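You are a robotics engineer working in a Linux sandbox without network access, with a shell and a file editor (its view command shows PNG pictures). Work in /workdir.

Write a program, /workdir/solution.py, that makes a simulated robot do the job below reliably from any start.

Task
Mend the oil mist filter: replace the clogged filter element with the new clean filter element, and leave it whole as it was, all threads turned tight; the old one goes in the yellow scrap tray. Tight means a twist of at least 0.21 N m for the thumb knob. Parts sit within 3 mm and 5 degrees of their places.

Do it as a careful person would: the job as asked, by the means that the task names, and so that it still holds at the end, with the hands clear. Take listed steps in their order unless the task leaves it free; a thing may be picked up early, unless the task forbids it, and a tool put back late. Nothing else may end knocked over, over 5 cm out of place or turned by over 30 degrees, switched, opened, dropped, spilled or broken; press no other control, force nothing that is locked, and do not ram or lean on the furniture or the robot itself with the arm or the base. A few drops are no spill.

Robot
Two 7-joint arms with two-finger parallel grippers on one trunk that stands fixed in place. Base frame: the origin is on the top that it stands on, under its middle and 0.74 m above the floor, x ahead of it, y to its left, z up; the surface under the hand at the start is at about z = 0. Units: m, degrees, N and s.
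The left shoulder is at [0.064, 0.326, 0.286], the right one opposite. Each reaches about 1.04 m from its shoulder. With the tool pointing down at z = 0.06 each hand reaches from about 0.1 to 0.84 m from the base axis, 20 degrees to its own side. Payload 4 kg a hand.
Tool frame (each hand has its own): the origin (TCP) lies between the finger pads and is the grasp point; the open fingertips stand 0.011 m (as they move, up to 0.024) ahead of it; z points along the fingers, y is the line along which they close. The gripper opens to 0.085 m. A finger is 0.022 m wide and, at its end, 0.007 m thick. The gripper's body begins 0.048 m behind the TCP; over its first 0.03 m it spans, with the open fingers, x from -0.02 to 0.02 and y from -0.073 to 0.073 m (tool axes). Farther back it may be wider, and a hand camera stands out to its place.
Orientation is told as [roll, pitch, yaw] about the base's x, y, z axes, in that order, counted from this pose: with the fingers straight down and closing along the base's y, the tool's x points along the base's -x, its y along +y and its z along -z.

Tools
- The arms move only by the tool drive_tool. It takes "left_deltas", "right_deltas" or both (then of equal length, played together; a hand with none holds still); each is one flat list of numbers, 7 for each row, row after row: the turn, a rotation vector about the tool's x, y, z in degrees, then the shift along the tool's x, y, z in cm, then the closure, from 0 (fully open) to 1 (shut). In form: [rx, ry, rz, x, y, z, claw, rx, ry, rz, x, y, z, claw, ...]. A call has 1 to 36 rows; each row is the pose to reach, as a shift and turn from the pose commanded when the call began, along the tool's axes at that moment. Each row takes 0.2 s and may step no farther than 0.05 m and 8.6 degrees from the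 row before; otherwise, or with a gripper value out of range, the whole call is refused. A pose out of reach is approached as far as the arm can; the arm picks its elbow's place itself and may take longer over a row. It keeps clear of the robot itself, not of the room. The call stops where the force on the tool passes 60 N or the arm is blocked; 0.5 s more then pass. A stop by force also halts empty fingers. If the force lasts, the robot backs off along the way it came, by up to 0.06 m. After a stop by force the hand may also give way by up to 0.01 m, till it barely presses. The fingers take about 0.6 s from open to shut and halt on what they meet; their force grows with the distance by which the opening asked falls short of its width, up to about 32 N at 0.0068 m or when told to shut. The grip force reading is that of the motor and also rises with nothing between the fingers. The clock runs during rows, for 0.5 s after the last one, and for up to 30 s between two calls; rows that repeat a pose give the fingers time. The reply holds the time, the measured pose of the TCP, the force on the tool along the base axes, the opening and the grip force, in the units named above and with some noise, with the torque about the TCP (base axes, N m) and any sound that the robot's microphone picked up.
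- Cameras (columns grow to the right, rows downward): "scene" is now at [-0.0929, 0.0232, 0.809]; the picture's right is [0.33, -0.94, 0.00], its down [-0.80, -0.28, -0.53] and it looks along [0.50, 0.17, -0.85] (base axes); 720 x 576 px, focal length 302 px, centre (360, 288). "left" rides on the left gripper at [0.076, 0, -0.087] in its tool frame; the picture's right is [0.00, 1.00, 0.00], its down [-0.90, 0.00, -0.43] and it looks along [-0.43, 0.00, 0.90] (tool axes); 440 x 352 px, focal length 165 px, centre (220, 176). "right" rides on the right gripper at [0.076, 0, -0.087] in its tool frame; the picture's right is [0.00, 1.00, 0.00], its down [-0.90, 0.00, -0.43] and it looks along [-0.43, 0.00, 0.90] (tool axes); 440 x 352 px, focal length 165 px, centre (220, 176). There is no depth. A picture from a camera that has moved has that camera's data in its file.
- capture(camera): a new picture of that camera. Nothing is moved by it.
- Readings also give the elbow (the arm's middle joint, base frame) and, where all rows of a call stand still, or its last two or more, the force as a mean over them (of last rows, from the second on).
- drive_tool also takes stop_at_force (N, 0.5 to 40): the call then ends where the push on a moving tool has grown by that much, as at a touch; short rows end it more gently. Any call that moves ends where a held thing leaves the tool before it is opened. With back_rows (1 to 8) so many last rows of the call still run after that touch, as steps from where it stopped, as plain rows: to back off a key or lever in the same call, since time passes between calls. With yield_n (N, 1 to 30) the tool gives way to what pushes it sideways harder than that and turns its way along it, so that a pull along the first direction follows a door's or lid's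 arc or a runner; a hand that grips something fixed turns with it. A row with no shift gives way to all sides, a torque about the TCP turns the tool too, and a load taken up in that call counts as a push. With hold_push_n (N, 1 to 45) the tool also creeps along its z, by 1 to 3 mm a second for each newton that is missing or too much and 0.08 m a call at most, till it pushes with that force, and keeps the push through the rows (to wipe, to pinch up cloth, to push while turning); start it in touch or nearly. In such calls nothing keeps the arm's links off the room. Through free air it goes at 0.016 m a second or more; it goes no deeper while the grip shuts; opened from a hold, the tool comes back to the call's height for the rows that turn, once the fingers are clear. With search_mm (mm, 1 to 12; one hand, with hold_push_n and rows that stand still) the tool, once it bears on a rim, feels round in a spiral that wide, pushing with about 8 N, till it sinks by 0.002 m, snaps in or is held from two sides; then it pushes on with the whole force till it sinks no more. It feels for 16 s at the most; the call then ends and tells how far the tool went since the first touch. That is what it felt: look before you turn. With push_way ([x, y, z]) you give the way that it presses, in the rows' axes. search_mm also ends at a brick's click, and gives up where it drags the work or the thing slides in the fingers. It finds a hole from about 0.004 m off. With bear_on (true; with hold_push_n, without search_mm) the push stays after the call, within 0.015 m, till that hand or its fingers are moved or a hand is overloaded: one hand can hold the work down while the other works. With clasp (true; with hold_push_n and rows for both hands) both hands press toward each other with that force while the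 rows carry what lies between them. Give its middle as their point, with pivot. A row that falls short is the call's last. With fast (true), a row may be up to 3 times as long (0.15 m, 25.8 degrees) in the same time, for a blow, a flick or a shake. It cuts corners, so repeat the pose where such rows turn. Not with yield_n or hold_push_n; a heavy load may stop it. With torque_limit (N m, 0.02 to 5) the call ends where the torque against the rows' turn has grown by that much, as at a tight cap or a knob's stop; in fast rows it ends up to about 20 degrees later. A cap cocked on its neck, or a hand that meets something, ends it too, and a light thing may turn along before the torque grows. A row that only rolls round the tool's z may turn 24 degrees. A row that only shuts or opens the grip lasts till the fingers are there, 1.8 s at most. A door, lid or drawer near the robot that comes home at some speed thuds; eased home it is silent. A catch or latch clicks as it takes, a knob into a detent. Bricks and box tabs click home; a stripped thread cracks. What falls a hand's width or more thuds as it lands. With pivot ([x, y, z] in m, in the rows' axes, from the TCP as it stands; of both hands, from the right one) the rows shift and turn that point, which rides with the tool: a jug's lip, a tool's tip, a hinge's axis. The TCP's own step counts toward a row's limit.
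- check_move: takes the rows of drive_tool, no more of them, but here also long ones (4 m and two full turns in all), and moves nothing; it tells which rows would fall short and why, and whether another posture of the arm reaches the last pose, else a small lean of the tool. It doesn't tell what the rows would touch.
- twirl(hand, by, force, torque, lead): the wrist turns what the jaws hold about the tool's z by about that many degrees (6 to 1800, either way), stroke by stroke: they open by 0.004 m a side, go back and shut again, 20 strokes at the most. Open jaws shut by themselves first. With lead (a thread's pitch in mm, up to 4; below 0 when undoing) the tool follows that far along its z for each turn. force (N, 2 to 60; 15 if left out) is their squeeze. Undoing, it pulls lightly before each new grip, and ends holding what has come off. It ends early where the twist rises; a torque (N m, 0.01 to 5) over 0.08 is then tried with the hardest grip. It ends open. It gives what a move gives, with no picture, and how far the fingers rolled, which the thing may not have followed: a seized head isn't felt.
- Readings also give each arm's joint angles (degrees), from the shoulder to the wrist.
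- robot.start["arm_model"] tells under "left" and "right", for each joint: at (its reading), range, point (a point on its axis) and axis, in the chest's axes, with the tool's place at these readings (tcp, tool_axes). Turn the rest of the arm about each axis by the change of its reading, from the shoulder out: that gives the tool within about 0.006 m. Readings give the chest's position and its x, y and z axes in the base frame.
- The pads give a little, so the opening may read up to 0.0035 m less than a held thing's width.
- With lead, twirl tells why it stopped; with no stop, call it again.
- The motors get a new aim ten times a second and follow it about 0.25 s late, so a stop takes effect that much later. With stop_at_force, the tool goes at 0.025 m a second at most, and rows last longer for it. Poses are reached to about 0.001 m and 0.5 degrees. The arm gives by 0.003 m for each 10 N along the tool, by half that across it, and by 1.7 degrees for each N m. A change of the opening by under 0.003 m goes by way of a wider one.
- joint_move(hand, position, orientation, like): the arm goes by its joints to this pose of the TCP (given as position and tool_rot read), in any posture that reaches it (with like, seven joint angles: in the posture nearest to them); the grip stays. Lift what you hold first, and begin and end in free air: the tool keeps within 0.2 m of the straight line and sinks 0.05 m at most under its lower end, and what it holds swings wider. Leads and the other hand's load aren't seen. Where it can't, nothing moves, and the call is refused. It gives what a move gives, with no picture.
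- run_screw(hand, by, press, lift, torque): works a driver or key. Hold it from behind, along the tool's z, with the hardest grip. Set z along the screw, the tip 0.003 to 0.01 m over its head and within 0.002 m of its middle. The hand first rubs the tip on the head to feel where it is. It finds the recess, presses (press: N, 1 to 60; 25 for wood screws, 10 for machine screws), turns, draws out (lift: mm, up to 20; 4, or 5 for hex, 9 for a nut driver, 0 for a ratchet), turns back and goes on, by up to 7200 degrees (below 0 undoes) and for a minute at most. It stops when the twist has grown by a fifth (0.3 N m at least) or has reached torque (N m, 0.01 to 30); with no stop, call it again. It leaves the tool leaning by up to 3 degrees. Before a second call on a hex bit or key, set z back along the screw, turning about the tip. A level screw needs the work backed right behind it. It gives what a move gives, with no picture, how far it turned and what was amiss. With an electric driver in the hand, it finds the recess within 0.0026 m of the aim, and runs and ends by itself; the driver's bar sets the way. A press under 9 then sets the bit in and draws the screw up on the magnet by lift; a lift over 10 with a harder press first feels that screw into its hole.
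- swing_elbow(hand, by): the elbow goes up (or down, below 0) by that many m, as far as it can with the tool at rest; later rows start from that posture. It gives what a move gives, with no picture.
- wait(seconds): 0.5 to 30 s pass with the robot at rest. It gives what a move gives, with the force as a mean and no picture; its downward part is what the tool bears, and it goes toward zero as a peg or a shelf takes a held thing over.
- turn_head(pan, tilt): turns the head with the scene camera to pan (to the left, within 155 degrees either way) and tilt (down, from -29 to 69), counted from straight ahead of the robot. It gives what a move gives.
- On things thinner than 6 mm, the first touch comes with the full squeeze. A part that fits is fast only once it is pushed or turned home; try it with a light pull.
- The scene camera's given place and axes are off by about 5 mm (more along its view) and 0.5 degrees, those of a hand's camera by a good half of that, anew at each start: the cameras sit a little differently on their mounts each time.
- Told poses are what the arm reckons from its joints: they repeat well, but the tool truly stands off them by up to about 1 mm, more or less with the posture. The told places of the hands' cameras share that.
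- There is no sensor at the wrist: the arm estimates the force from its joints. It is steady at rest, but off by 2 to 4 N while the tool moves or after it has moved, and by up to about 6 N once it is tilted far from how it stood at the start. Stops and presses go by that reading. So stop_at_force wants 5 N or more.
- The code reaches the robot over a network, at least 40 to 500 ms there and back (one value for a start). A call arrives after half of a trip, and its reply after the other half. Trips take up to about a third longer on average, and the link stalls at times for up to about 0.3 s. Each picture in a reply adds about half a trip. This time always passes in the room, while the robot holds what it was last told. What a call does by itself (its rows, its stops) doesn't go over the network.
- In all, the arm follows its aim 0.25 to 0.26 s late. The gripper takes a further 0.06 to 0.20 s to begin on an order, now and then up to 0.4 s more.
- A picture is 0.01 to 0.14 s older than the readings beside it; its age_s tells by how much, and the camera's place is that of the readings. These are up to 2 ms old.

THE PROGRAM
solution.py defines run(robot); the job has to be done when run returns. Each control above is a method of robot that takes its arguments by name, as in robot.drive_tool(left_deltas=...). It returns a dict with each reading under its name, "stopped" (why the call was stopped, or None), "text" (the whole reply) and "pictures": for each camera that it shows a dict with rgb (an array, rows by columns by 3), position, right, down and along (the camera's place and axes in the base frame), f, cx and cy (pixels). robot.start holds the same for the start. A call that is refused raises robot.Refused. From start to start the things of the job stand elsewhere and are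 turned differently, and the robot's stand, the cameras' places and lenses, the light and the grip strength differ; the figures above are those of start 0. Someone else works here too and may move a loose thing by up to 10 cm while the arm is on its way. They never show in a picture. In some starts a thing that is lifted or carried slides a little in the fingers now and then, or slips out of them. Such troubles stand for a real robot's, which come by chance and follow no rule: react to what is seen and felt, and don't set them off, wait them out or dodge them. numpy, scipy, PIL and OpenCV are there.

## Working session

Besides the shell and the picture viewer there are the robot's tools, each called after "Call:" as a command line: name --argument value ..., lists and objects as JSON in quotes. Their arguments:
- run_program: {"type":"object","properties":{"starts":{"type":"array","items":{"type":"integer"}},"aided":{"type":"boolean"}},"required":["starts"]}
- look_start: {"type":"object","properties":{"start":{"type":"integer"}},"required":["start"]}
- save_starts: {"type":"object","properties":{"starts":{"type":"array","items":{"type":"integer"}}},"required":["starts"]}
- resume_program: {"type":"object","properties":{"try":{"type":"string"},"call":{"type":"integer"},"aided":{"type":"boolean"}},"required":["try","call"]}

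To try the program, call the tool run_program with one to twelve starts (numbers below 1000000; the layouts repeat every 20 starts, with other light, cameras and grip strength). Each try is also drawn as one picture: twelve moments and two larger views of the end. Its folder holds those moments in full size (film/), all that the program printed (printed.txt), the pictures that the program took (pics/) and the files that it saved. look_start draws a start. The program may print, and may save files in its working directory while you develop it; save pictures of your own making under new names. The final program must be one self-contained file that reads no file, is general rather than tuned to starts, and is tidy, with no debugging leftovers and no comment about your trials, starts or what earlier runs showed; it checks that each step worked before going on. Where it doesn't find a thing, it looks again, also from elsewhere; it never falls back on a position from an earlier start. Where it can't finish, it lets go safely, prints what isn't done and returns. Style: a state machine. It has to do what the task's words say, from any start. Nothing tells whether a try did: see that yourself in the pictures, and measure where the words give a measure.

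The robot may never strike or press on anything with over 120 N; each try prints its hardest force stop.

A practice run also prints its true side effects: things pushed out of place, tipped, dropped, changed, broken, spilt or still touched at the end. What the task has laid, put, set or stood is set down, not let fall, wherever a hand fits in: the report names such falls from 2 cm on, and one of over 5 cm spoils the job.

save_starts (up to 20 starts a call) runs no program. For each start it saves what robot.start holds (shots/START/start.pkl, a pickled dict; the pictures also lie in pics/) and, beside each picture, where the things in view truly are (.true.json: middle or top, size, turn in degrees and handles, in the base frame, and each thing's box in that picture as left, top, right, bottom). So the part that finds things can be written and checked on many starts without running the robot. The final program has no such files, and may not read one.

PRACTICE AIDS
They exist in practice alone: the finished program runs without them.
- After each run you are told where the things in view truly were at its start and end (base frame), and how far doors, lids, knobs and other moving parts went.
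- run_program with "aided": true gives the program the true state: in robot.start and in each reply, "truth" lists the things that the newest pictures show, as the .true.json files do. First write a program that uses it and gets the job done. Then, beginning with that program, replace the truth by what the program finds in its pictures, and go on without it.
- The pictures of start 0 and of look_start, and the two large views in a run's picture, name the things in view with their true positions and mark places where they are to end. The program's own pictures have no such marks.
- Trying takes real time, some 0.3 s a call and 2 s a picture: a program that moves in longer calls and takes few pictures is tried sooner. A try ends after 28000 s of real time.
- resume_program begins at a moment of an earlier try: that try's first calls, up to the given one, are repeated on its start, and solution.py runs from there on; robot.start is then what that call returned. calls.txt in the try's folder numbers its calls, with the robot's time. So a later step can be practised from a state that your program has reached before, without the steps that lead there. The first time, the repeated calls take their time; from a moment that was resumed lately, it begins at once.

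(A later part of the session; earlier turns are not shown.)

```bash
cd /workdir; ls; wc -l src/*.py; cat src/a_see.py
```

```text
__pycache__
dev
pics
runs
shots
solution.py
src
start0
v
  327 src/a_see.py
  173 src/b_arm.py
  863 src/c_job.py
 1363 total
"""Replace the element of the oil mist filter.

The filter is a stack of round parts on a threaded rod. They are taken off one by one and set on
the table, the clogged element goes in the scrap tray, and the stack is built up again around the
clean element. Lengths are in metres, angles in degrees, places in the robot's base frame.
"""
from collections import Counter
from enum import Enum, auto

import cv2
import numpy as np
from scipy.optimize import least_squares
from scipy.spatial import ConvexHull, cKDTree
from scipy.spatial.transform import Rotation

# ---------------------------------------------------------------------------------- geometry

UP = np.array([0.0, 0.0, 1.0])
FINGERS_DOWN = np.diag([1.0, -1.0, -1.0])


def ramp(value, zero, one):
    return np.clip((value - zero) / (one - zero), 0, 1)


def unit(vectors):
    return vectors / np.maximum(np.linalg.norm(vectors, axis=-1, keepdims=True), 1e-9)


def wrap(angle):
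    return (angle + 180) % 360 - 180


def bearing(vector):
    return np.degrees(np.arctan2(vector[1], vector[0]))


def apart(a, b):
    """Distance as seen from above."""
    return np.linalg.norm((a - b)[..., :2], axis=-1)


def at_height(point, z):
    return np.array([point[0], point[1], z])


def turn(axes, angles):
    return Rotation.from_euler(axes, angles, degrees=True).as_matrix()


def from_rotvec(vector):
    return Rotation.from_rotvec(vector, degrees=True).as_matrix()


def to_rotvec(matrix):
    return Rotation.from_matrix(matrix).as_rotvec(degrees=True)


def tipped(axis):
    """The smallest rotation that takes the vertical to this axis."""
    angle = np.degrees(np.arctan2(np.hypot(axis[0], axis[1]), axis[2]))
    return turn("zyz", [-bearing(axis), angle, bearing(axis)])


def pointing(z_axis, x_side):
    """The rotation with this z axis whose x axis is towards that side."""
    y_axis = unit(np.cross(z_axis, x_side))
    return np.c_[np.cross(y_axis, z_axis), y_axis, z_axis]


def grid(xs, ys, zs):
    return np.stack(np.meshgrid(xs, ys, zs, indexing="ij"), -1).reshape(-1, 3).astype(float)


def span(low, high, step=0.008):
    return np.linspace(low, high, int(np.ceil(abs(high - low) / step - 1e-6)) + 1)


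def lathe(*profile):
    """Points on a round body about the z axis, from its (height, diameter) pairs."""
    heights, diameters = np.array(profile).T
    zs = np.union1d(heights, span(heights[0], heights[-1]))[:, None]
    radii = np.interp(zs, heights, diameters) / 2
    angles = np.linspace(0, 2 * np.pi, 24, endpoint=False)
    rings = np.broadcast_arrays(radii * np.cos(angles), radii * np.sin(angles), zs)
    return np.stack(rings, -1).reshape(-1, 3)


def tube(start, end, diameter):
    length = np.linalg.norm(np.subtract(end, start))
    return lathe((0, diameter), (length, diameter)) @ tipped(np.subtract(end, start)).T + start


# ------------------------------------------------------------------------------------ things

PLATE_TOP = 0.016
ROD_TOP = 0.145
TRAY_FLOOR = 0.004


class Thing:
    """A convex body of known shape and colour, and where it was last seen."""

    def __init__(self, name, colour, cloud):
        self.name, self.colour, self.cloud = name, colour, cloud
        self.corners = cloud[ConvexHull(cloud).vertices]
        self.centre, self.rotation = None, np.eye(3)

    def points(self):
        return self.cloud @ self.rotation.T + self.centre


class Part(Thing):
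    """A round part of the filter; seat is the height of its middle in the whole filter."""

    def __init__(self, name, colour, *profile):
        self.height = profile[-1][0] - profile[0][0]
        self.seat = profile[0][0] + self.height / 2
        self.diameter = max(diameter for _, diameter in profile)
        self.handled = False  # it has been lifted
        self.resting = False  # it was last set down, not dropped
        super().__init__(name, colour, lathe(*profile) - self.seat * UP)


def make_parts():
    """The clean element, then the filter's parts from the bottom up."""
    return (
        Part("clean filter element", "pale", (0.046, 0.042), (0.102, 0.042)),
        Part("clogged filter element", "brown", (0.046, 0.042), (0.102, 0.042)),
        Part("seal disc", "red", (0.102, 0.043), (0.1065, 0.044), (0.111, 0.043)),
        Part("filter housing", "blue", (0.040, 0.058), (0.114, 0.058), (0.116, 0.054)),
        Part("charcoal disc", "dark", (0.116, 0.049), (0.131, 0.050), (0.132, 0.049)),
        Part("vent hood", "pale", (0.126, 0.044), (0.135, 0.058), (0.137, 0.0545)),
        Part("thumb knob", "dark", (0.137, 0.018), (0.1437, 0.031), (0.156, 0.031)),
    )


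def make_furniture():
    """The plate of the filter's stand, the scrap tray and the leaflet."""
    plate = grid(span(-0.065, 0.065), span(-0.065, 0.065), [0, PLATE_TOP])
    rim = np.concatenate([grid(span(-0.068, 0.068), [-0.055, 0.055], [0.003, 0.03]),
                          grid([-0.075, 0.075], span(-0.048, 0.048), [0.003, 0.03])])
    sheet = grid([-0.096, -0.092], span(-0.212, 0.212, 0.015), span(0, 0.265, 0.015))
    sheet[:, 0] += 0.58 * sheet[:, 2]
    return (Thing("filter stand", "grey", plate), Thing("scrap tray", "yellow", rim),
            Thing("leaflet", "grey", sheet))


# ------------------------------------------------------------------------------------ seeing

class View:
    """One picture with its camera, a map for each colour, and a mask of what is hidden."""

    def __init__(self, picture, mount, robot):
        self.robot = robot
        self.told_position = np.array(picture["position"], float)
        self.told_axes = np.array([picture[key] for key in ("right", "down", "along")], float)
        self.focal = picture["f"]
        self.middle = np.array([picture["cx"], picture["cy"]]) - 0.5
        self.correct(mount)
        self.rgb = cv2.GaussianBlur(np.asarray(picture["rgb"]).astype(np.float32), (0, 0), 0.7)
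        self.log = np.log(self.rgb + 6)
        self.maps = self.colour_maps()
        self.hide([])

    def colour_maps(self):
        """Colours are judged against the wooden top, which cancels exposure and colour cast."""
        red, green, blue = self.log.transpose(2, 0, 1)
        features = np.stack([red - green, green - blue, green])
        wood = (abs(features[0] - 0.23) < 0.12) & (abs(features[1] - 0.37) < 0.15) & (green > 3.8)
        usual = np.median(features[:, wood], axis=1) if wood.any() else [0.23, 0.37, 4.8]
        redder, yellower, lighter = features - np.float32(usual)[:, None, None]
        cooler = -1.35 * redder - 2.2 * yellower
        blueness = ramp(cooler, 1.25, 1.7)
        grey = ramp(cooler, 0.25, 0.6) - blueness
        return {
            "grey": grey,
            "pale": grey * ramp(lighter, -1.3, -0.7),
            "dark": grey * ramp(lighter, 0.25, -0.1),
            "blue": blueness,
            "red": ramp(redder - 0.3 * yellower, 0.2, 0.4),
            "yellow": ramp(yellower - 1.5 * abs(redder), 0.08, 0.25) * ramp(lighter, -1.4, -1.0),
            "brown": ramp(cooler, 0.4, 0.1) * ramp(lighter, 0.0, -0.6),
        }

    def correct(self, mount):
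        """Apply the camera's shift and turn on its mount."""
        self.position = self.told_position + mount[:3] @ self.told_axes
        self.axes = from_rotvec(mount[3:]) @ self.told_axes

    def depth(self, points):
        return (points - self.position) @ self.axes[2]

    def project(self, points):
        local = (points - self.position) @ self.axes.T
        return self.middle + self.focal * local[..., :2] / np.maximum(local[..., 2:], 0.01)

    def hide(self, clouds):
        """Leave out of account whatever the robot and these convex bodies cover."""
        self.seen = np.ones(self.rgb.shape[:2], np.float32)
        for cloud in self.robot + clouds:
            ahead = cloud[self.depth(cloud) > 0.02]
            if len(ahead) > 2:
                hull = cv2.convexHull(np.round(self.project(ahead)).astype(np.int32))
                cv2.fillConvexPoly(self.seen, hull, 0)
        return self


def sample(image, pixels):
    table = pixels.reshape(len(pixels), -1, 2).astype(np.float32)
    values = [cv2.remap(image, table[k:k + 30000], None, cv2.INTER_LINEAR)
              for k in range(0, len(table), 30000)]
    return np.concatenate(values).reshape(pixels.shape[:-1] + image.shape[2:])


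def outline(pixels, count, sides):
    """Evenly spaced points round each set of pixels, their normals, and how they are mixed."""
    angles = np.linspace(0, 2 * np.pi, sides, endpoint=False)
    first = np.argmax(np.c_[np.cos(angles), np.sin(angles)] @ pixels.transpose(0, 2, 1), axis=2)
    second = np.roll(first, -1, axis=1)
    each = np.arange(len(pixels))[:, None]
    chords = pixels[each, second] - pixels[each, first]
    lengths = np.linalg.norm(chords, axis=2)
    ends = np.cumsum(lengths, axis=1)
    along = ends[:, -1:] * (np.arange(count) + 0.5) / count
    side = each, np.minimum((ends[:, None, :] < along[:, :, None]).sum(2), sides - 1)
    share = (1 - (ends[side] - along) / np.maximum(lengths[side], 1e-9))[..., None]
    points = pixels[each, first[side]] + share * chords[side]
    return points, unit(chords[side][..., ::-1] * [1, -1]), (first[side], second[side], share)


def border(view, colour, inner, outer):
    """How clearly a patch of this colour ends between pairs of pixels, and which are in sight."""
    inside, outside = sample(view.maps[colour], inner), sample(view.maps[colour], outer)
    contrast = ramp(np.abs(sample(view.log, inner) - sample(view.log, outer)).max(-1), 0.15, 0.5)
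    seen = sample(view.seen, inner) * sample(view.seen, outer)
    return np.maximum(inside - outside, 0.6 * inside * contrast) * seen, seen


def match(views, thing, centres, rotation, slack):
    """Scores from 0 to 1 for the thing's outline being at each of these centres."""
    total = 0
    for view in views:
        corners = view.project(centres[:, None] + thing.corners @ rotation.T)
        points, normals, _ = outline(corners, 28, 16)
        margin = np.clip(view.focal * slack / view.depth(centres), 1.8, 12)[:, None, None] * normals
        edge, seen = border(view, thing.colour, points - margin, points + margin)
        filled = sample(view.maps[thing.colour], 0.6 * points + 0.4 * points.mean(1, keepdims=True))
        total = total + edge.mean(1) / np.maximum(seen.mean(1), 0.7) * (0.4 + 0.6 * filled.mean(1))
    return total / len(views)


def search(views, thing, centres, rotations, slack):
    """The best (score, centre, rotation) among these."""
    promise = 0
    for view in views:
        depth = max(np.median(view.depth(centres)), 0.1)
        size = max(int(view.focal * np.ptp(thing.corners[:, 0]) / depth), 3)
        patches = view.maps[thing.colour] * view.seen
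        standing_out = cv2.blur(patches, (size, size)) - 0.8 * cv2.blur(patches, (3 * size, 3 * size))
        promise = promise + sample(standing_out, view.project(centres))
    centres = centres[np.argsort(-promise)[:1500]]
    best = (-1.0, None, None)
    for rotation in rotations:
        scores = match(views, thing, centres, rotation, slack)
        if scores.max() > best[0]:
            best = scores.max(), centres[scores.argmax()], rotation
    return best


def edges_near(view, colour, corners, reach):
    """Find a body's true outline within reach pixels; gives the misfit of moved corners."""
    points, normals, mixing = outline(view.project(corners)[None], 120, 64)
    first, second, share = (item[0] for item in mixing)
    steps = np.arange(-reach, reach + 0.01, 0.25)

    def across(shift):
        return points[0][:, None] + (steps + shift)[:, None] * normals[0][:, None]

    edge, _ = border(view, colour, across(-2), across(2))
    slope = np.linalg.norm(sample(view.rgb, across(0.6)) - sample(view.rgb, across(-0.6)), axis=-1)
    best = np.argmax(edge ** 2 * np.sqrt(slope) * np.exp(-0.5 * (steps / reach) ** 2), axis=1)
    peak = (abs(steps - steps[best, None]) <= 1.5) * slope ** 3 + 1e-9
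    targets = points[0] + (peak @ steps / peak.sum(1))[:, None] * normals[0]
    weights = edge[np.arange(len(best)), best] ** 2

    def misfit(moved):
        pixels = view.project(moved)
        gaps = ((pixels[first] * (1 - share) + pixels[second] * share - targets) * normals[0]).sum(1)
        return weights * np.sign(gaps) * np.sqrt(np.log1p((4 * gaps / reach) ** 2))

    return misfit


def fit(model, spreads):
    """The changes, about as large as spreads, that lay a model's outlines on the pictures.

    model(changes) lists (view, colour, corners) for each outline.
    """
    spreads = np.array(spreads, float)
    scaled = np.zeros(len(spreads))
    for reach in (8, 4, 2.5, 2):
        misfits = [edges_near(*entry, reach) for entry in model(scaled * spreads)]

        def residuals(trial):
            entries = zip(misfits, model(trial * spreads))
            return np.concatenate([misfit(entry[2]) for misfit, entry in entries] + [2 * trial])

        scaled = least_squares(residuals, scaled, max_nfev=12).x
    return scaled * spreads


def refine(views, thing, centre, rotation, rise=0.0, tilt=0.0, spin=0.0):
    """A finer (score, centre, rotation); rise, tilt and spin tell how unsure these are."""
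    def pose(changes):
        return centre + changes[:3], from_rotvec(changes[3:]) @ rotation

    def model(changes):
        place, attitude = pose(changes)
        return [(view, thing.colour, thing.corners @ attitude.T + place) for view in views]

    place, attitude = pose(fit(model, [0.01, 0.01, rise, tilt, tilt, spin]))
    return match(views, thing, place[None], attitude, 0.002)[0], place, attitude


def around(centre, radius, step, heights):
    return grid(span(-radius, radius, step), span(-radius, radius, step), heights) + at_height(centre, 0)
```

```bash
cd /workdir; cat src/b_arm.py
```

```text
# -------------------------------------------------------------------------------------- arms

UPPER_ARM, FOREARM, HAND = 0.4208, 0.3143, 0.3095
WIDE_OPEN = 0.085
TOUCH = 5.0


class Mishap(Exception):
    """A move did not go as meant; the job can go on after a new look."""


class Stuck(Exception):
    """The job cannot be finished."""


def finger_reach(opening):
    """How far the fingertips stand ahead of the TCP at this opening."""
    return 0.011 + 0.93 * (np.sqrt(0.05715 ** 2 - (opening / 2 - 0.0049) ** 2) - 0.043)


def hand_boxes(narrow, wide):
    """Half of a hand that works between two openings, as x, y, z ranges in the tool's axes."""
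    tips, inner, outer = finger_reach(narrow), narrow / 2, wide / 2
    return np.array([
        [(-0.011, 0.011), (inner, outer + 0.008), (tips - 0.016, tips)],
        [(-0.012, 0.012), (inner, outer + 0.018), (tips - 0.040, tips - 0.016)],
        [(-0.020, 0.020), (inner, outer + 0.032), (-0.048, tips - 0.040)],
        [(-0.020, 0.020), (0.0, 0.073), (-0.078, -0.048)],
        [(-0.045, 0.045), (0.0, 0.050), (-0.350, -0.078)],
        [(0.045, 0.100), (0.0, 0.035), (-0.190, -0.075)],
    ])


def gaps(boxes, position, rotation, obstacles):
    """The distance from each box of the hand to the nearest obstacle point."""
    near = obstacles[apart(obstacles, position - 0.1 * rotation[:, 2]) < 0.2]
    local = (near - position) @ rotation
    local[:, 1] = abs(local[:, 1])
    outside = np.maximum(np.maximum(boxes[:, None, :, 0] - local, local - boxes[:, None, :, 1]), 0)
    return np.linalg.norm(outside, axis=2).min(axis=1, initial=1.0)


class Link:
    """The robot, with its newest readings."""

    def __init__(self, robot):
        self.robot, self.readings = robot, dict(robot.start)

    def call(self, control, **arguments):
        try:
            reply = getattr(self.robot, control)(**arguments)
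        except self.robot.Refused as refusal:
            raise Mishap(f"{control} was refused: {refusal}") from refusal
        self.readings.update(reply)
        return reply


class Arm:
    """One arm with its gripper and camera."""

    def __init__(self, link, side, rest_azimuth):
        self.link, self.side = link, side
        self.mirror = 1 if side == "right" else -1
        foot = link.readings["arm_model"][side]["point"][0]
        self.shoulder = at_height(foot, 0) + link.readings["chest position"]
        self.rest = self.station(rest_azimuth, 0.32, 0.25), turn("z", rest_azimuth) @ FINGERS_DOWN
        self.mount, self.calibrated = np.zeros(6), False
        self.opening = WIDE_OPEN

    def reading(self, name):
        return np.array(self.link.readings[f"{self.side}_{name}"], float)

    @property
    def position(self):
        return self.reading("position")

    @property
    def rotation(self):
        return turn("xyz", self.reading("tool_rot")) @ turn("z", 180) @ FINGERS_DOWN

    def azimuth(self, point):
        return bearing(point - self.shoulder)

    def station(self, azimuth, radius, z):
        return at_height(self.shoulder + turn("z", azimuth) @ [radius, 0, 0], z)

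    def twist(self, position, rotation):
        """How far the hand's camera side is turned from pointing away from the shoulder."""
        return wrap(bearing(rotation[:, 0]) - self.azimuth(position))

    def posture(self, position, rotation):
        """The joint angles for a pose with the elbow up, or None if it is out of reach."""
        wrist = position - HAND * rotation[:, 2] - self.shoulder
        stretch = np.linalg.norm(wrist)
        if not 0.25 < stretch < 0.728:
            return None
        at_elbow = (UPPER_ARM ** 2 + FOREARM ** 2 - stretch ** 2) / (2 * UPPER_ARM * FOREARM)
        at_shoulder = (UPPER_ARM ** 2 + stretch ** 2 - FOREARM ** 2) / (2 * UPPER_ARM * stretch)
        bend = 180 - np.degrees(np.arccos(at_elbow))
        pitch = np.degrees(np.arccos(wrist[2] / stretch) - np.arccos(at_shoulder))
        hand = turn("yz", [pitch + bend, bearing(wrist)]).T @ rotation @ turn("z", 180)
        swivel, flex = bearing(hand[:, 2]), np.degrees(np.arccos(np.clip(hand[2, 2], -1, 1)))
        roll = bearing(turn("yz", [flex, swivel]).T @ hand[:, 0])
        if flex > 114 or max(abs(swivel), abs(roll), abs(bearing(wrist))) > 165:
            return None
        angles = np.array([bearing(wrist), pitch, 0, bend, -swivel, flex, -roll])
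        angles[::2] *= self.mirror
        return angles

    def column(self):
        return lathe((0, 0.1), (0.16, 0.1), (0.26, 0.13), (0.34, 0.12)) + at_height(self.shoulder, 0)

    def links(self):
        elbow, wrist = self.reading("elbow"), self.position - HAND * self.rotation[:, 2]
        return [tube(self.shoulder, elbow, 0.12), tube(elbow, wrist, 0.11)]

    def hand(self):
        """The corners of the hand's boxes, with a margin, from the fingertips back."""
        width = float(self.reading("grip_width"))
        return [(grid(*box) * [1, side, 1]) @ self.rotation.T + self.position
                for box in hand_boxes(width, width) + [-0.003, 0.003] for side in (1, -1)]

    def drive(self, rotvec, shift, count, **options):
        """Turn and shift in the tool's axes in so many even rows; gives why it stopped, if it did."""
        closure = float(np.clip(1 - self.opening / WIDE_OPEN, 0, 1))
        whole = np.r_[rotvec, 100 * np.asarray(shift)]
        rows = [[*(whole * k / count).tolist(), closure] for k in range(1, count + 1)]
        reply = self.link.call("drive_tool", **{f"{self.side}_deltas": sum(rows, [])}, **options)
        if "left the tool" in (reply["stopped"] or ""):
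            raise Mishap("a part left the fingers")
        return reply["stopped"]

    def move(self, position, rotation=None, step=0.03, guard=None):
        """Go straight to a pose. With a guard force, stop at a touch and tell whether there was one."""
        rotation = self.rotation if rotation is None else rotation
        options = {} if guard is None else {"stop_at_force": guard}
        for _ in range(2):
            shift = (position - self.position) @ self.rotation
            rotvec = to_rotvec(self.rotation.T @ rotation)
            count = max(np.linalg.norm(shift) / step, np.linalg.norm(rotvec) / 7)
            stopped = self.drive(rotvec, shift, int(np.clip(np.ceil(count), 1, 36)), **options)
            if stopped and guard is not None:
                return True
            if stopped:
                raise Mishap(f"the {self.side} arm was stopped: {stopped}")
            if np.linalg.norm(position - self.position) < 0.0025:
                return False
        raise Mishap(f"the {self.side} arm fell short of its aim")

    def roll(self, angle, advance=0.0, **options):
        """Roll about the tool's z, going so far along it."""
        return self.drive(angle * UP, advance * UP, max(2, int(np.ceil(abs(angle) / 20))), **options)

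    def grip(self, opening):
        self.opening = min(opening, WIDE_OPEN)
        self.drive(np.zeros(3), np.zeros(3), 1)

    def swing(self, position, rotation):
        """Go to a pose by the joints, ending with the elbow up."""
        posture = self.posture(position, rotation)
        if posture is None:
            raise Mishap(f"a pose is out of the {self.side} arm's reach")
        told = rotation @ FINGERS_DOWN @ turn("z", 180)
        yaw = bearing(told[:, 0])
        unturned = turn("z", -yaw) @ told
        roll, pitch = bearing(unturned[1, 1:] * [1, -1]), bearing(unturned[::2, 0] * [1, -1])
        reply = self.link.call("joint_move", hand=self.side, position=position.tolist(),
                               orientation=[float(roll), float(pitch), float(yaw)],
                               like=posture.tolist())
        if reply["stopped"]:
            raise Mishap(f"the {self.side} arm was stopped: {reply['stopped']}")
```

```bash
cd /workdir; head -c 29000 src/c_job.py
```

```text
# ------------------------------------------------------------------------------------- bench

CLEAR_HEIGHT = 0.168
SWING_RADIUS = 0.37
RIGHT_LIMIT = -0.43
BENCH_MIDDLE, BENCH_RADIUS = np.array([0.3, 0.17, 0.0]), 0.6


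def is_upright(part):
    return part.rotation[2, 2] > 0.995


def on_end(rotation):
    return abs(rotation[2, 2]) > 0.7


def half_height(part, rotation):
    """How high a part's middle is over its lowest point."""
    level = np.hypot(rotation[0, 2], rotation[1, 2])
    return (part.height * abs(rotation[2, 2]) + part.diameter * level) / 2


def good_score(thing):
    return 0.25 if thing.colour == "brown" else 0.42


class Bench:
    """What is known of the things on the table, kept up to date from pictures."""

    def __init__(self, link, arms):
        self.link, self.arms = link, arms
        self.parts = make_parts()
        self.stand, self.tray, self.leaflet = make_furniture()
        self.stack = list(self.parts[1:])
        self.head_post = [lathe((0, 0.12), (0.04, 0.12)), tube([0, 0, 0.1], [-0.15, 0, 0.75], 0.07),
                          grid(span(-0.06, 0.07), [-0.035, 0, 0.035], span(0, 0.17, 0.02))]
        self.clutter = np.zeros((0, 3))

    def known(self, things, but=None):
        return [thing for thing in things if thing is not but and thing.centre is not None]

    def stand_middle(self):
        """The stand's foot ring and rod."""
        if self.stand.centre is None:
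            return []
        return [lathe((PLATE_TOP, 0.07), (0.044, 0.07)) + self.stand.centre,
                lathe((0.044, 0.007), (ROD_TOP, 0.007)) + self.stand.centre]

    def obstacles(self, arm, but):
        """Points on everything that this arm's hand has to keep off."""
        other, = (each for each in self.arms if each is not arm)
        things = self.known([*self.parts, self.stand, self.tray, self.leaflet], but)
        edge = grid(span(0, 0.8, 0.02), [RIGHT_LIMIT], span(0, 0.6, 0.02))
        return np.concatenate([thing.points() for thing in things] + self.stand_middle() + self.head_post
                              + [edge, arm.column(), other.column()] + other.links() + other.hand())

    def capture(self, arm=None):
        """A new view from a hand's camera or, with no arm, from the head's."""
        camera = arm.side if arm else "scene"
        picture = self.link.call("capture", camera=camera)["pictures"][camera]
        robot = list(self.head_post)
        for each in self.arms:
            robot += [each.column()] + (each.hand()[:8] if each is arm else each.links() + each.hand())
        return View(picture, arm.mount if arm else np.zeros(6), robot)

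    def masked(self, views, thing, on_rod=False):
        """The views with the robot and all that could be taken for this thing left out."""
        clouds = []
        if not on_rod:
            others = self.known([*self.parts, self.leaflet], thing)
            clouds = [other.points() for other in others] + self.stand_middle()
        if not on_rod and isinstance(thing, Part):
            side = grid([-0.069, 0.069], [0.061, 0.069], [0, PLATE_TOP]) @ self.stand.rotation.T
            clouds += [side @ turn("z", yaw) + self.stand.centre for yaw in range(0, 360, 90)]
        return [view.hide(clouds) for view in views]

    def note(self, thing, centre, rotation):
        thing.centre, thing.rotation = centre, rotation
        if thing is self.stand:
            for part in self.stack:
                part.centre, part.rotation = at_height(centre, part.seat), np.eye(3)

    def likeness(self, view, thing, slack=0.003):
        """The score for a thing being just where it is thought to be."""
        views = self.masked([view], thing, self.over_stand(thing))
        return match(views, thing, thing.centre[None], thing.rotation, slack)[0]

    def find_flat(self, view, thing, middle, radius):
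        """The (score, centre, rotation) of the stand, the tray or the leaflet."""
        yaws = {self.stand: range(0, 90, 9), self.tray: range(0, 180, 9), self.leaflet: range(-32, 33, 4)}
        views = self.masked([view], thing)
        _, centre, rotation = search(views, thing, around(middle, radius, 0.01, [0]),
                                     [turn("z", yaw) for yaw in yaws[thing]], 0.01)
        return refine(views, thing, centre, rotation, spin=8)

    def find_again(self, view, thing, radius):
        """The (score, centre, rotation) of a thing that may have been slid along the table."""
        if not isinstance(thing, Part):
            return self.find_flat(view, thing, thing.centre, radius)
        views = self.masked([view], thing, self.over_stand(thing))
        centres = around(thing.centre, radius, 0.004, [thing.centre[2]])
        _, centre, rotation = search(views, thing, centres, [thing.rotation], 0.004)
        return refine(views, thing, centre, rotation)

    def find_anyhow(self, views, part, middle, radius, ruled_out=()):
        """The (score, centre, rotation) of a part that may stand, lean or lie, or sit on the rod."""
        attitudes = [turn("yz", [tilt, yaw]) for tilt, yaws in (
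            (0, [0]), (22, range(0, 360, 60)), (55, range(0, 360, 45)), (90, range(0, 180, 15)))
            for yaw in yaws]

        def best(centres, rotation, on_rod):
            for place in ruled_out:
                centres = centres[np.linalg.norm(centres - place, axis=1) > 0.02]
            return (*search(views, part, centres, [rotation], 0.004), on_rod)

        self.masked(views, part)
        found = [best(around(middle, radius, 0.005, half_height(part, rotation) + span(0, PLATE_TOP)),
                      rotation, False) for rotation in attitudes]
        if part.handled:
            self.masked(views, part, on_rod=True)
            heights = span(part.seat, ROD_TOP + part.height / 2, 0.005)
            found += [best(around(self.stand.centre, 0.025, 0.005, heights), rotation, True)
                      for rotation in attitudes[:7]]
        found.sort(key=lambda entry: -entry[0])
        return max((refine(self.masked(views, part, on_rod), part, centre, rotation, rise=0.005, tilt=12)
                    for _, centre, rotation, on_rod in found[:4]), key=lambda entry: entry[0])

    def refresh(self, view, but=None):
        """Follow the things that are plainly no longer where they were; tells if there were any."""
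        moved = False
        loose = [part for part in self.parts if part not in self.stack]
        for thing in self.known([self.stand, self.tray, *loose], but):
            if self.likeness(view, thing, 0.012) > 0.5 or sample(view.seen, view.project(thing.points())).mean() < 0.6:
                continue
            score, centre, rotation = self.find_again(view, thing, 0.12)
            if score > 1.4 * good_score(thing) and apart(centre, thing.centre) > 0.03 * view.depth(centre):
                self.note(thing, centre, rotation)
                moved = True
        return moved

    def sight_stand(self, view):
        """Measure the stand from close above; tells how far it has moved."""
        score, centre, rotation = self.find_again(view, self.stand, 0.12)
        if score < good_score(self.stand):
            raise Mishap("the filter stand is not under the hand")
        shift = apart(centre, self.stand.centre)
        if shift > 0.0008:
            self.note(self.stand, centre, rotation)
        return shift

    def map_clutter(self, view):
        """Note where the table is not seen to be bare wood."""
        green = view.log[..., 1]
        relief = cv2.morphologyEx(green, cv2.MORPH_GRADIENT, np.ones((3, 3), np.uint8))
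        coloured = sum(view.maps[colour] for colour in ("grey", "blue", "red", "yellow"))
        bare = np.float32((coloured < 0.5) & (relief < 0.22))
        places = around(BENCH_MIDDLE, BENCH_RADIUS, 0.003, [0])
        self.clutter = places[sample(bare, view.project(places)) < 0.5]

    def free_spots(self, part, worker):
        """Places on the table for a part: roomy ones near the filter come first."""
        spots = around(BENCH_MIDDLE, BENCH_RADIUS, 0.01, [0])
        reach = apart(spots, worker.shoulder)
        spots = spots[(0.29 < reach) & (reach < 0.64) & (spots[:, 0] > 0.13)
                      & (spots[:, 1] > RIGHT_LIMIT + 0.13)]
        obstacles = self.obstacles(worker, part)
        low = np.concatenate([self.clutter, obstacles[obstacles[:, 2] < 0.1]])
        tall = obstacles[(0.1 <= obstacles[:, 2]) & (obstacles[:, 2] < 0.2)]
        room = np.minimum(cKDTree(low[:, :2]).query(spots[:, :2])[0] - part.diameter / 2,
                          cKDTree(tall[:, :2]).query(spots[:, :2])[0] - 0.08)
        order = np.argsort(apart(spots, self.stand.centre) - 15 * np.minimum(room, 0.05))
        return spots[order[room[order] > 0.012]]

    def tray_spots(self, arm):
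        """Places on the tray's floor that this arm reaches, from the middle outward."""
        spots = grid(span(-0.04, 0.04, 0.02), [-0.018, 0, 0.018], [TRAY_FLOOR])
        spots = spots[np.argsort(apart(spots, UP))] @ self.tray.rotation.T + self.tray.centre
        return [spot for spot in spots if 0.245 < apart(spot, arm.shoulder) < 0.68]

    def over_stand(self, part):
        return apart(part.centre, self.stand.centre) < 0.03 and part.centre[2] > 0.05

    def in_tray(self, part):
        local = (part.centre - self.tray.centre) @ self.tray.rotation
        return np.all(abs(local) < [0.055, 0.035, 0.04])


# --------------------------------------------------------------------------------------- job

THREAD_PITCH = 0.001
THREAD_START = 0.143
TIGHT_TORQUE = 0.35
GRIP_SLACK = 0.018
VISITS_PER_STEP = 12


class Goal(Enum):
    TABLE = "stand the {} on the table"
    TRAY = "put the {} in the scrap tray"
    ROD = "fit the {} on the filter"


class State(Enum):
    SURVEY = auto()
    CALIBRATE = auto()
    NEXT_STEP = auto()
    APPROACH = auto()
    SEARCH = auto()
    STUDY = auto()
    GRASP = auto()
    UNSCREW = auto()
    LIFT = auto()
    TURN_UP = auto()
    SET_DOWN = auto()
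    MOUNT = auto()
    TIGHTEN = auto()
    CHECK_SEAT = auto()
    RECOVER = auto()
    FINISH = auto()
    DONE = auto()


class Job:
    """The state machine: each state is the method of its name and gives the next state."""

    def __init__(self, robot):
        self.link = Link(robot)
        self.arms = Arm(self.link, "right", 16), Arm(self.link, "left", 59)
        self.bench = Bench(self.link, self.arms)
        self.clean, self.clogged, *covers = self.bench.parts
        self.knob = covers[-1]
        self.steps = ([(self.clean, Goal.TABLE)] + [(part, Goal.TABLE) for part in covers[::-1]]
                      + [(self.clogged, Goal.TRAY)] + [(part, Goal.ROD) for part in (self.clean, *covers)]
                      + [(self.clogged, Goal.TRAY)])
        self.worker = self.arm = self.arms[0]  # the arm for the filter, and the one now at work
        self.hold = None                       # the held part's centre and rotation in the tool's axes
        self.aim = None                        # the pose in which the part is to be grasped
        self.failed_grasps, self.ruled_out = [], []
        self.visits = Counter()

    @property
    def part(self):
        return self.steps[0][0]

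    @property
    def goal(self):
        return self.steps[0][1]

    def run(self):
        state = State.SURVEY
        try:
            while state is not State.DONE:
                self.visits[state] += 1
                if self.visits[state] > VISITS_PER_STEP:
                    raise Stuck(f"{state.name.lower()} was tried too often")
                try:
                    state = getattr(self, state.name.lower())()
                except Mishap as mishap:
                    print(f"In {state.name.lower()}: {mishap}")
                    if state not in (State.SURVEY, State.FINISH):
                        state = State.RECOVER
            print("The filter is whole and tight, with the clean element in it and the old one in the tray.")
        except Stuck as reason:
            self.let_go()
            left = "; ".join(dict.fromkeys(goal.value.format(part.name) for part, goal in self.steps))
            print(f"Stopped, as {reason}. Not done: {left or 'move the hands clear'}.")

    # ------------------------------------------------------------------------------ states

    def survey(self):
        """Clear the view and find the leaflet, the filter, the tray and the bare table."""
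        for arm in self.arms:
            arm.move(arm.station(arm.azimuth(arm.position), 0.28, 0.26), step=0.04)
            arm.swing(*arm.rest)
        bench = self.bench
        for view in self.lookouts():
            for thing in (bench.leaflet, bench.stand, bench.tray):
                if thing.centre is None:
                    score, centre, rotation = bench.find_flat(view, thing, BENCH_MIDDLE, BENCH_RADIUS)
                    if score > good_score(thing):
                        bench.note(thing, centre, rotation)
            if not len(bench.clutter):
                bench.map_clutter(view)
            if len(bench.known([bench.stand, bench.tray])) == 2:
                return State.CALIBRATE
        raise Stuck("the filter or the scrap tray was not found")

    def calibrate(self):
        """Look at the filter from several sides: this gives its axis and the camera's true mount."""
        bench, stand = self.bench, self.bench.stand
        arm = self.worker = self.choose_worker()
        self.travel(arm, *self.over_rod(0.2))
        views = [bench.capture(arm)]
        if bench.sight_stand(views[0]) > 0.03:
            return State.CALIBRATE
        arm.move(*self.over_rod(0.182))
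        low, high = self.sweep()
        for angle in (0, high, low - high):
            arm.roll(-angle)
            views.append(bench.capture(arm))
        things = [stand] + [part for part in bench.stack if part is self.knob]

        def model(changes):
            outlines = []
            for view in views:
                view.correct(changes[3:])
                outlines += [(view, thing.colour, thing.corners @ (turn("z", changes[2]) @ thing.rotation).T
                              + thing.centre + [*changes[:2], 0]) for thing in things]
            return outlines

        bench.masked(views, stand, on_rod=True)
        changes = fit(model, [0.01, 0.01, 5] + [0.003] * 3 + [0.3] * 3)
        model(changes)
        bench.note(stand, stand.centre + [*changes[:2], 0], turn("z", changes[2]) @ stand.rotation)
        if min(bench.likeness(view, stand) for view in views) < good_score(stand):
            return State.CALIBRATE
        arm.mount, arm.calibrated = changes[3:], True
        return State.SEARCH if self.part.centre is None else State.APPROACH

    def next_step(self):
        self.steps.pop(0)
        self.visits.clear()
        self.failed_grasps, self.ruled_out = [], []
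        return State.APPROACH if self.steps else State.FINISH

    def approach(self):
        """Come down over the part in two stages, making sure at each that it is still there."""
        bench, part = self.bench, self.part
        self.worker = self.choose_worker()
        if not self.worker.calibrated:
            return State.CALIBRATE
        arm, position, rotation = self.plan_grasp()
        reach = position - part.centre
        self.travel(arm, position, rotation)
        for close in (False, True):
            if close:
                arm.move(part.centre + reach + 0.045 * UP, rotation)
            view = bench.capture(arm)
            if not close and bench.refresh(view, but=part):
                return State.APPROACH
            if part in bench.stack:
                if bench.sight_stand(view) > 0.01:
                    return State.APPROACH
                break
            score, centre, _ = bench.find_again(view, part, 0.12)
            if score < good_score(part):
                return State.SEARCH
            shift, part.centre = apart(centre, part.centre), centre
            if shift > 0.012:
                return State.STUDY
            if self.goal_is_met(arm, rotation):
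                return State.NEXT_STEP
        self.aim = part.centre + reach, rotation
        return State.UNSCREW if part is self.knob and self.is_centred() else State.GRASP

    def search(self):
        """Look for the part all over the table, from one place after another."""
        for view in self.lookouts():
            self.bench.refresh(view, but=self.part)
            score, centre, rotation = self.bench.find_anyhow([view], self.part, BENCH_MIDDLE, BENCH_RADIUS,
                                                             self.ruled_out)
            if score > good_score(self.part):
                self.bench.note(self.part, centre, rotation)
                return State.STUDY
        raise Stuck(f"the {self.part.name} was not found")

    def study(self):
        """Tell from three close views just where the part is and how it lies."""
        bench, part = self.bench, self.part
        arm, stations = self.viewpoints(part.centre)
        views = []
        for position, rotation in stations:
            self.travel(arm, position, rotation)
            views.append(bench.capture(arm))
        score, centre, rotation = bench.find_anyhow(views, part, part.centre, 0.13)
        if score < 0.9 * good_score(part):
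            self.ruled_out.append(part.centre)
            return State.SEARCH
        axis = rotation[:, 2] * np.sign(rotation[2, 2] or 1)
        foot = centre[2] - part.height / 2
        if axis[2] > 0.985:
            axis = UP
            level = min((0, TRAY_FLOOR, PLATE_TOP), key=lambda height: abs(height - foot))
            centre = centre + (level - foot) * UP * (abs(level - foot) < 0.006)
        bench.note(part, centre, tipped(axis))
        self.ruled_out = []
        seated = self.is_centred() and abs(centre[2] - part.seat) < 0.003
        if self.goal is Goal.ROD and seated and part is not self.knob and not self.visits[State.CHECK_SEAT]:
            return State.CHECK_SEAT
        return State.APPROACH

    def grasp(self):
        arm, (position, rotation) = self.arm, self.aim
        self.failed_grasps.append(rotation)
        self.close_on_part(position, rotation)
        self.failed_grasps.pop()
        offset = (self.part.centre - arm.position) @ arm.rotation
        self.hold = offset * [1, 0, 1], rotation.T @ self.part.rotation
        return State.LIFT

    def unscrew(self):
        """Undo the knob stroke by stroke, until it follows a light pull."""
        arm, knob = self.arm, self.knob
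        low, high = self.sweep()
        arm.roll(arm.twist(arm.position, arm.rotation) - low)
        self.close_on_part(*self.over_rod(self.grasp_height(knob), low))
        offset = (knob.centre - arm.position) @ arm.rotation
        rise = THREAD_PITCH * (high - low) / 360
        for _ in range(int(0.011 / rise)):
            if arm.roll(low - high, -rise):
                raise Mishap("the hand was stopped while undoing the knob")
            knob.centre = knob.centre + rise * UP
            if knob.centre[2] - knob.height / 2 > THREAD_START - 0.0015 and self.follows_pull():
                self.hold = offset * [1, 0, 1], FINGERS_DOWN
                return State.LIFT
            arm.grip(knob.diameter + 0.012)
            arm.roll(high - low)
            arm.grip(0)
        raise Mishap("the knob has not come off")

    def lift(self):
        arm, part = self.arm, self.part
        on_rod = self.bench.over_stand(part)
        part.handled, part.resting = True, False
        if part in self.bench.stack:
            self.bench.stack.remove(part)
        top = at_height(arm.position, max(self.safe_height(arm), arm.position[2]))
        if arm.move(top, step=0.02, guard=15 if on_rod else None):
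            self.release(part.centre)
            raise Mishap(f"the {part.name} caught on the rod")
        self.check_grip()
        if (arm.rotation @ self.hold[1])[2, 2] < 0.7 and part is not self.clogged:
            return State.TURN_UP
        square = self.hold[1][2, 2] < -0.995
        return State.MOUNT if self.goal is Goal.ROD and arm is self.worker and square else State.SET_DOWN

    def turn_up(self):
        """Hand a lying or upturned part over, top first, to the other hand held level."""
        giver, part = self.arm, self.part
        taker, = (arm for arm in self.arms if arm is not giver)
        meeting, across = np.array([0.38, 0.06, 0.26]), np.array([0.0, taker.mirror, 0.0])
        giving = turn("z", bearing(across)) @ FINGERS_DOWN
        if on_end(self.hold[1]):
            giving = pointing(-across, [1, 0, 1])
        axis = giving @ self.hold[1][:, 2]
        axis *= np.sign(axis @ across)
        giving = Rotation.align_vectors([across], [axis])[0].as_matrix() @ giving
        taking = pointing(across, giving[:, 1] * np.sign(giving[:, 1] @ [-1, 0, 1]))
        give_at = meeting - giving @ self.hold[0]
        take_at = meeting - (self.grasp_height(part) - part.centre[2]) * across
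        self.travel(giver, *giver.rest)
        taker.swing(take_at - 0.06 * across, taking)
        giver.swing(give_at + 0.03 * across, giving)
        giver.move(give_at, giving, step=0.01)
        self.check_grip()
        taker.grip(part.diameter + GRIP_SLACK)
        if taker.move(take_at, taking, step=0.004, guard=10):
            raise Mishap("the hands touched")
        taker.grip(0)
        if not self.grips_part(taker):
            taker.grip(WIDE_OPEN)
            raise Mishap(f"the second hand missed the {part.name}")
        self.arm, self.hold = taker, ((meeting - take_at) @ taking, FINGERS_DOWN)
        giver.grip(part.diameter + GRIP_SLACK)
        self.part_hands()
        return State.SET_DOWN

    def set_down(self):
        """Set the part in the tray or on a free spot, by touch, and see that it stays."""
        bench, arm, part = self.bench, self.arm, self.part
        centre, position, rotation = self.plan_place()
        self.travel(arm, position, rotation)
        if bench.refresh(self.look_past_part(), but=part):
            return State.SET_DOWN
        arm.move(position + 0.025 * UP, rotation, step=0.02)
        if not arm.move(position - 0.012 * UP, rotation, step=0.0025, guard=TOUCH):
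            raise Mishap(f"the {part.name} met no support")
        self.release(centre)
        score, part.centre, _ = bench.find_again(bench.capture(arm), part, 0.02)
        if score < good_score(part) or apart(part.centre, centre) > 0.012:
            return State.STUDY
        part.resting = True
        if self.goal is Goal.TABLE or self.goal is Goal.TRAY and bench.in_tray(part):
            return State.NEXT_STEP
        return State.APPROACH

    def mount(self):
        """Lower the part over the rod, feeling for the hole wherever it stops short."""
        bench, arm, part = self.bench, self.arm, self.part
        self.travel(arm, *self.over_rod(0))
        view = self.look_past_part()
        if bench.sight_stand(view) > 0.01:
            return State.MOUNT if self.choose_worker() is arm else State.SET_DOWN
        if not self.measure_hold(view):
            return State.SET_DOWN
        seat = THREAD_START + part.height / 2 if part is self.knob else part.seat
        position, rotation = self.carrying_pose(at_height(bench.stand.centre, seat), arm.azimuth(bench.stand.centre))
        above = position + (ROD_TOP + 0.005 + part.height / 2 - seat) * UP
        arm.move(above, rotation, step=0.01)
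        for width in (3, 3, 5, 5, 0):
            arm.move(at_height(arm.position, position[2] - 0.005), rotation, step=0.003, guard=TOUCH)
            if arm.position[2] < position[2] + 0.0015 or not width:
                break
            arm.roll(0, hold_push_n=8, search_mm=width)
        if arm.position[2] > position[2] + 0.004:
            arm.move(at_height(arm.position, above[2]), rotation, guard=15)
            return State.SET_DOWN
        if part is self.knob:
            return State.TIGHTEN
        self.release(at_height(bench.stand.centre, seat))
        return State.CHECK_SEAT

    def tighten(self):
        """Start the knob on its thread, run it down, and finish at the set torque."""
        arm, knob = self.arm, self.knob
        low, high = self.sweep()
        arm.roll(-low, 0.0015)
        if self.follows_pull():
            return State.MOUNT if self.visits[State.TIGHTEN] % 2 else State.SET_DOWN
        foot = THREAD_START + THREAD_PITCH * low / 360
        self.hold = None
        self.bench.note(knob, at_height(self.bench.stand.centre, foot + knob.height / 2), np.eye(3))
        arm.grip(knob.diameter + 0.012)
        arm.move(*self.over_rod(self.grasp_height(knob), low))
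        fall = THREAD_PITCH * (high - low) / 360
        while knob.centre[2] - fall > knob.seat + THREAD_PITCH / 2:
            arm.roll(low - high)
            arm.grip(0)
            stopped = arm.roll(high - low, fall, torque_limit=0.3)
            arm.grip(knob.diameter + 0.012)
            knob.centre = knob.centre - fall * UP
            if stopped:
                break
        arm.roll(low)
        self.link.call("swing_elbow", hand=arm.side, by=0.3)
        for _ in range(4):
            reply = self.link.call("twirl", hand=arm.side, by=720, force=20, torque=TIGHT_TORQUE,
                                   lead=1000 * THREAD_PITCH)
            if "rose to the torque" in (reply["stopped"] or ""):
                arm.opening = knob.diameter + GRIP_SLACK
                return State.CHECK_SEAT
        raise Mishap("the knob did not come tight")

    def check_seat(self):
        """See that the part is centred on the rod, and feel that its top is as low as it should be."""
        bench, arm, part = self.bench, self.worker, self.part
        self.travel(arm, *self.over_rod(0))
        view = bench.capture(arm)
        bench.sight_stand(view)
        bench.note(part, at_height(bench.stand.centre, part.seat), np.eye(3))
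        if bench.likeness(view, part) < 0.7 * good_score(part):
            return State.STUDY
        arm.opening = 0.018
        position, rotation = self.over_rod(part.seat + part.height / 2 + finger_reach(arm.opening))
        arm.move(position + 0.02 * UP, rotation)
        touched = arm.move(position - 0.005 * UP, rotation, step=0.002, guard=TOUCH)
        seated = touched and abs(arm.position[2] - position[2]) < 0.0022
        arm.move(position + 0.02 * UP, rotation)
        if not seated:
            return State.STUDY
        bench.stack.append(part)
        return State.NEXT_STEP

    def recover(self):
        """After a mishap, get clear and go on from where the part really is."""
        arm, part = self.arm, self.part
        self.link.call("wait", seconds=1.5)
        if self.hold is not None and not self.grips_part(arm):
            self.hold, part.centre = None, at_height(arm.position, part.height / 2)
        if self.hold is None:
            arm.grip(part.diameter + GRIP_SLACK)
        if any(each.rotation[2, 2] > -0.5 for each in self.arms):
            self.part_hands()
        self.rise(arm, guard=15)
        if self.visits[State.RECOVER] > 1:
            self.bench.refresh(next(self.lookouts()), but=part)
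        if self.hold is not None:
            return State.LIFT
        if part.centre is None:
            return State.SEARCH
        return State.APPROACH if part in self.bench.stack else State.STUDY

    def finish(self):
        for arm in self.arms:
            self.send_to_rest(arm)
        return State.DONE

    # ---------------------------------------------------------------------------- planning

    def choose_worker(self):
        """The arm that can stand upright over the filter, from its foot to above the rod."""
        centre = self.bench.stand.centre
        for arm in self.arms:
            rotation = turn("z", arm.azimuth(centre)) @ FINGERS_DOWN
            if all(arm.posture(at_height(centre, z), rotation) is not None for z in (0.09, 0.24)):
                return arm
        raise Stuck("the filter is out of reach")

    def over_rod(self, z, twist=0):
        centre = self.bench.stand.centre
        return at_height(centre, z), turn("z", self.worker.azimuth(centre) + twist) @ FINGERS_DOWN

    def sweep(self):
        """The least and the greatest twist to which the hand is free to turn on the knob."""
        obstacles = self.bench.obstacles(self.worker, self.knob)
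        obstacles = obstacles[obstacles[:, 2] > CLEAR_HEIGHT]
        boxes = hand_boxes(self.knob.diameter, WIDE_OPEN)
        limits = []
        for way in (-1, 1):
            blocked = (twist for twist in range(45, 125, 5)
                       if gaps(boxes, *self.over_rod(0.17, way * (twist + 5)), obstacles).min() < 0.02)
            limits.append(way * next(blocked, 125))
        return limits

    def is_centred(self):
        return apart(self.part.centre, self.bench.stand.centre) < 0.004 and is_upright(self.part)

    def goal_is_met(self, arm, rotation):
        """Whether the part may stay where it has just 
```

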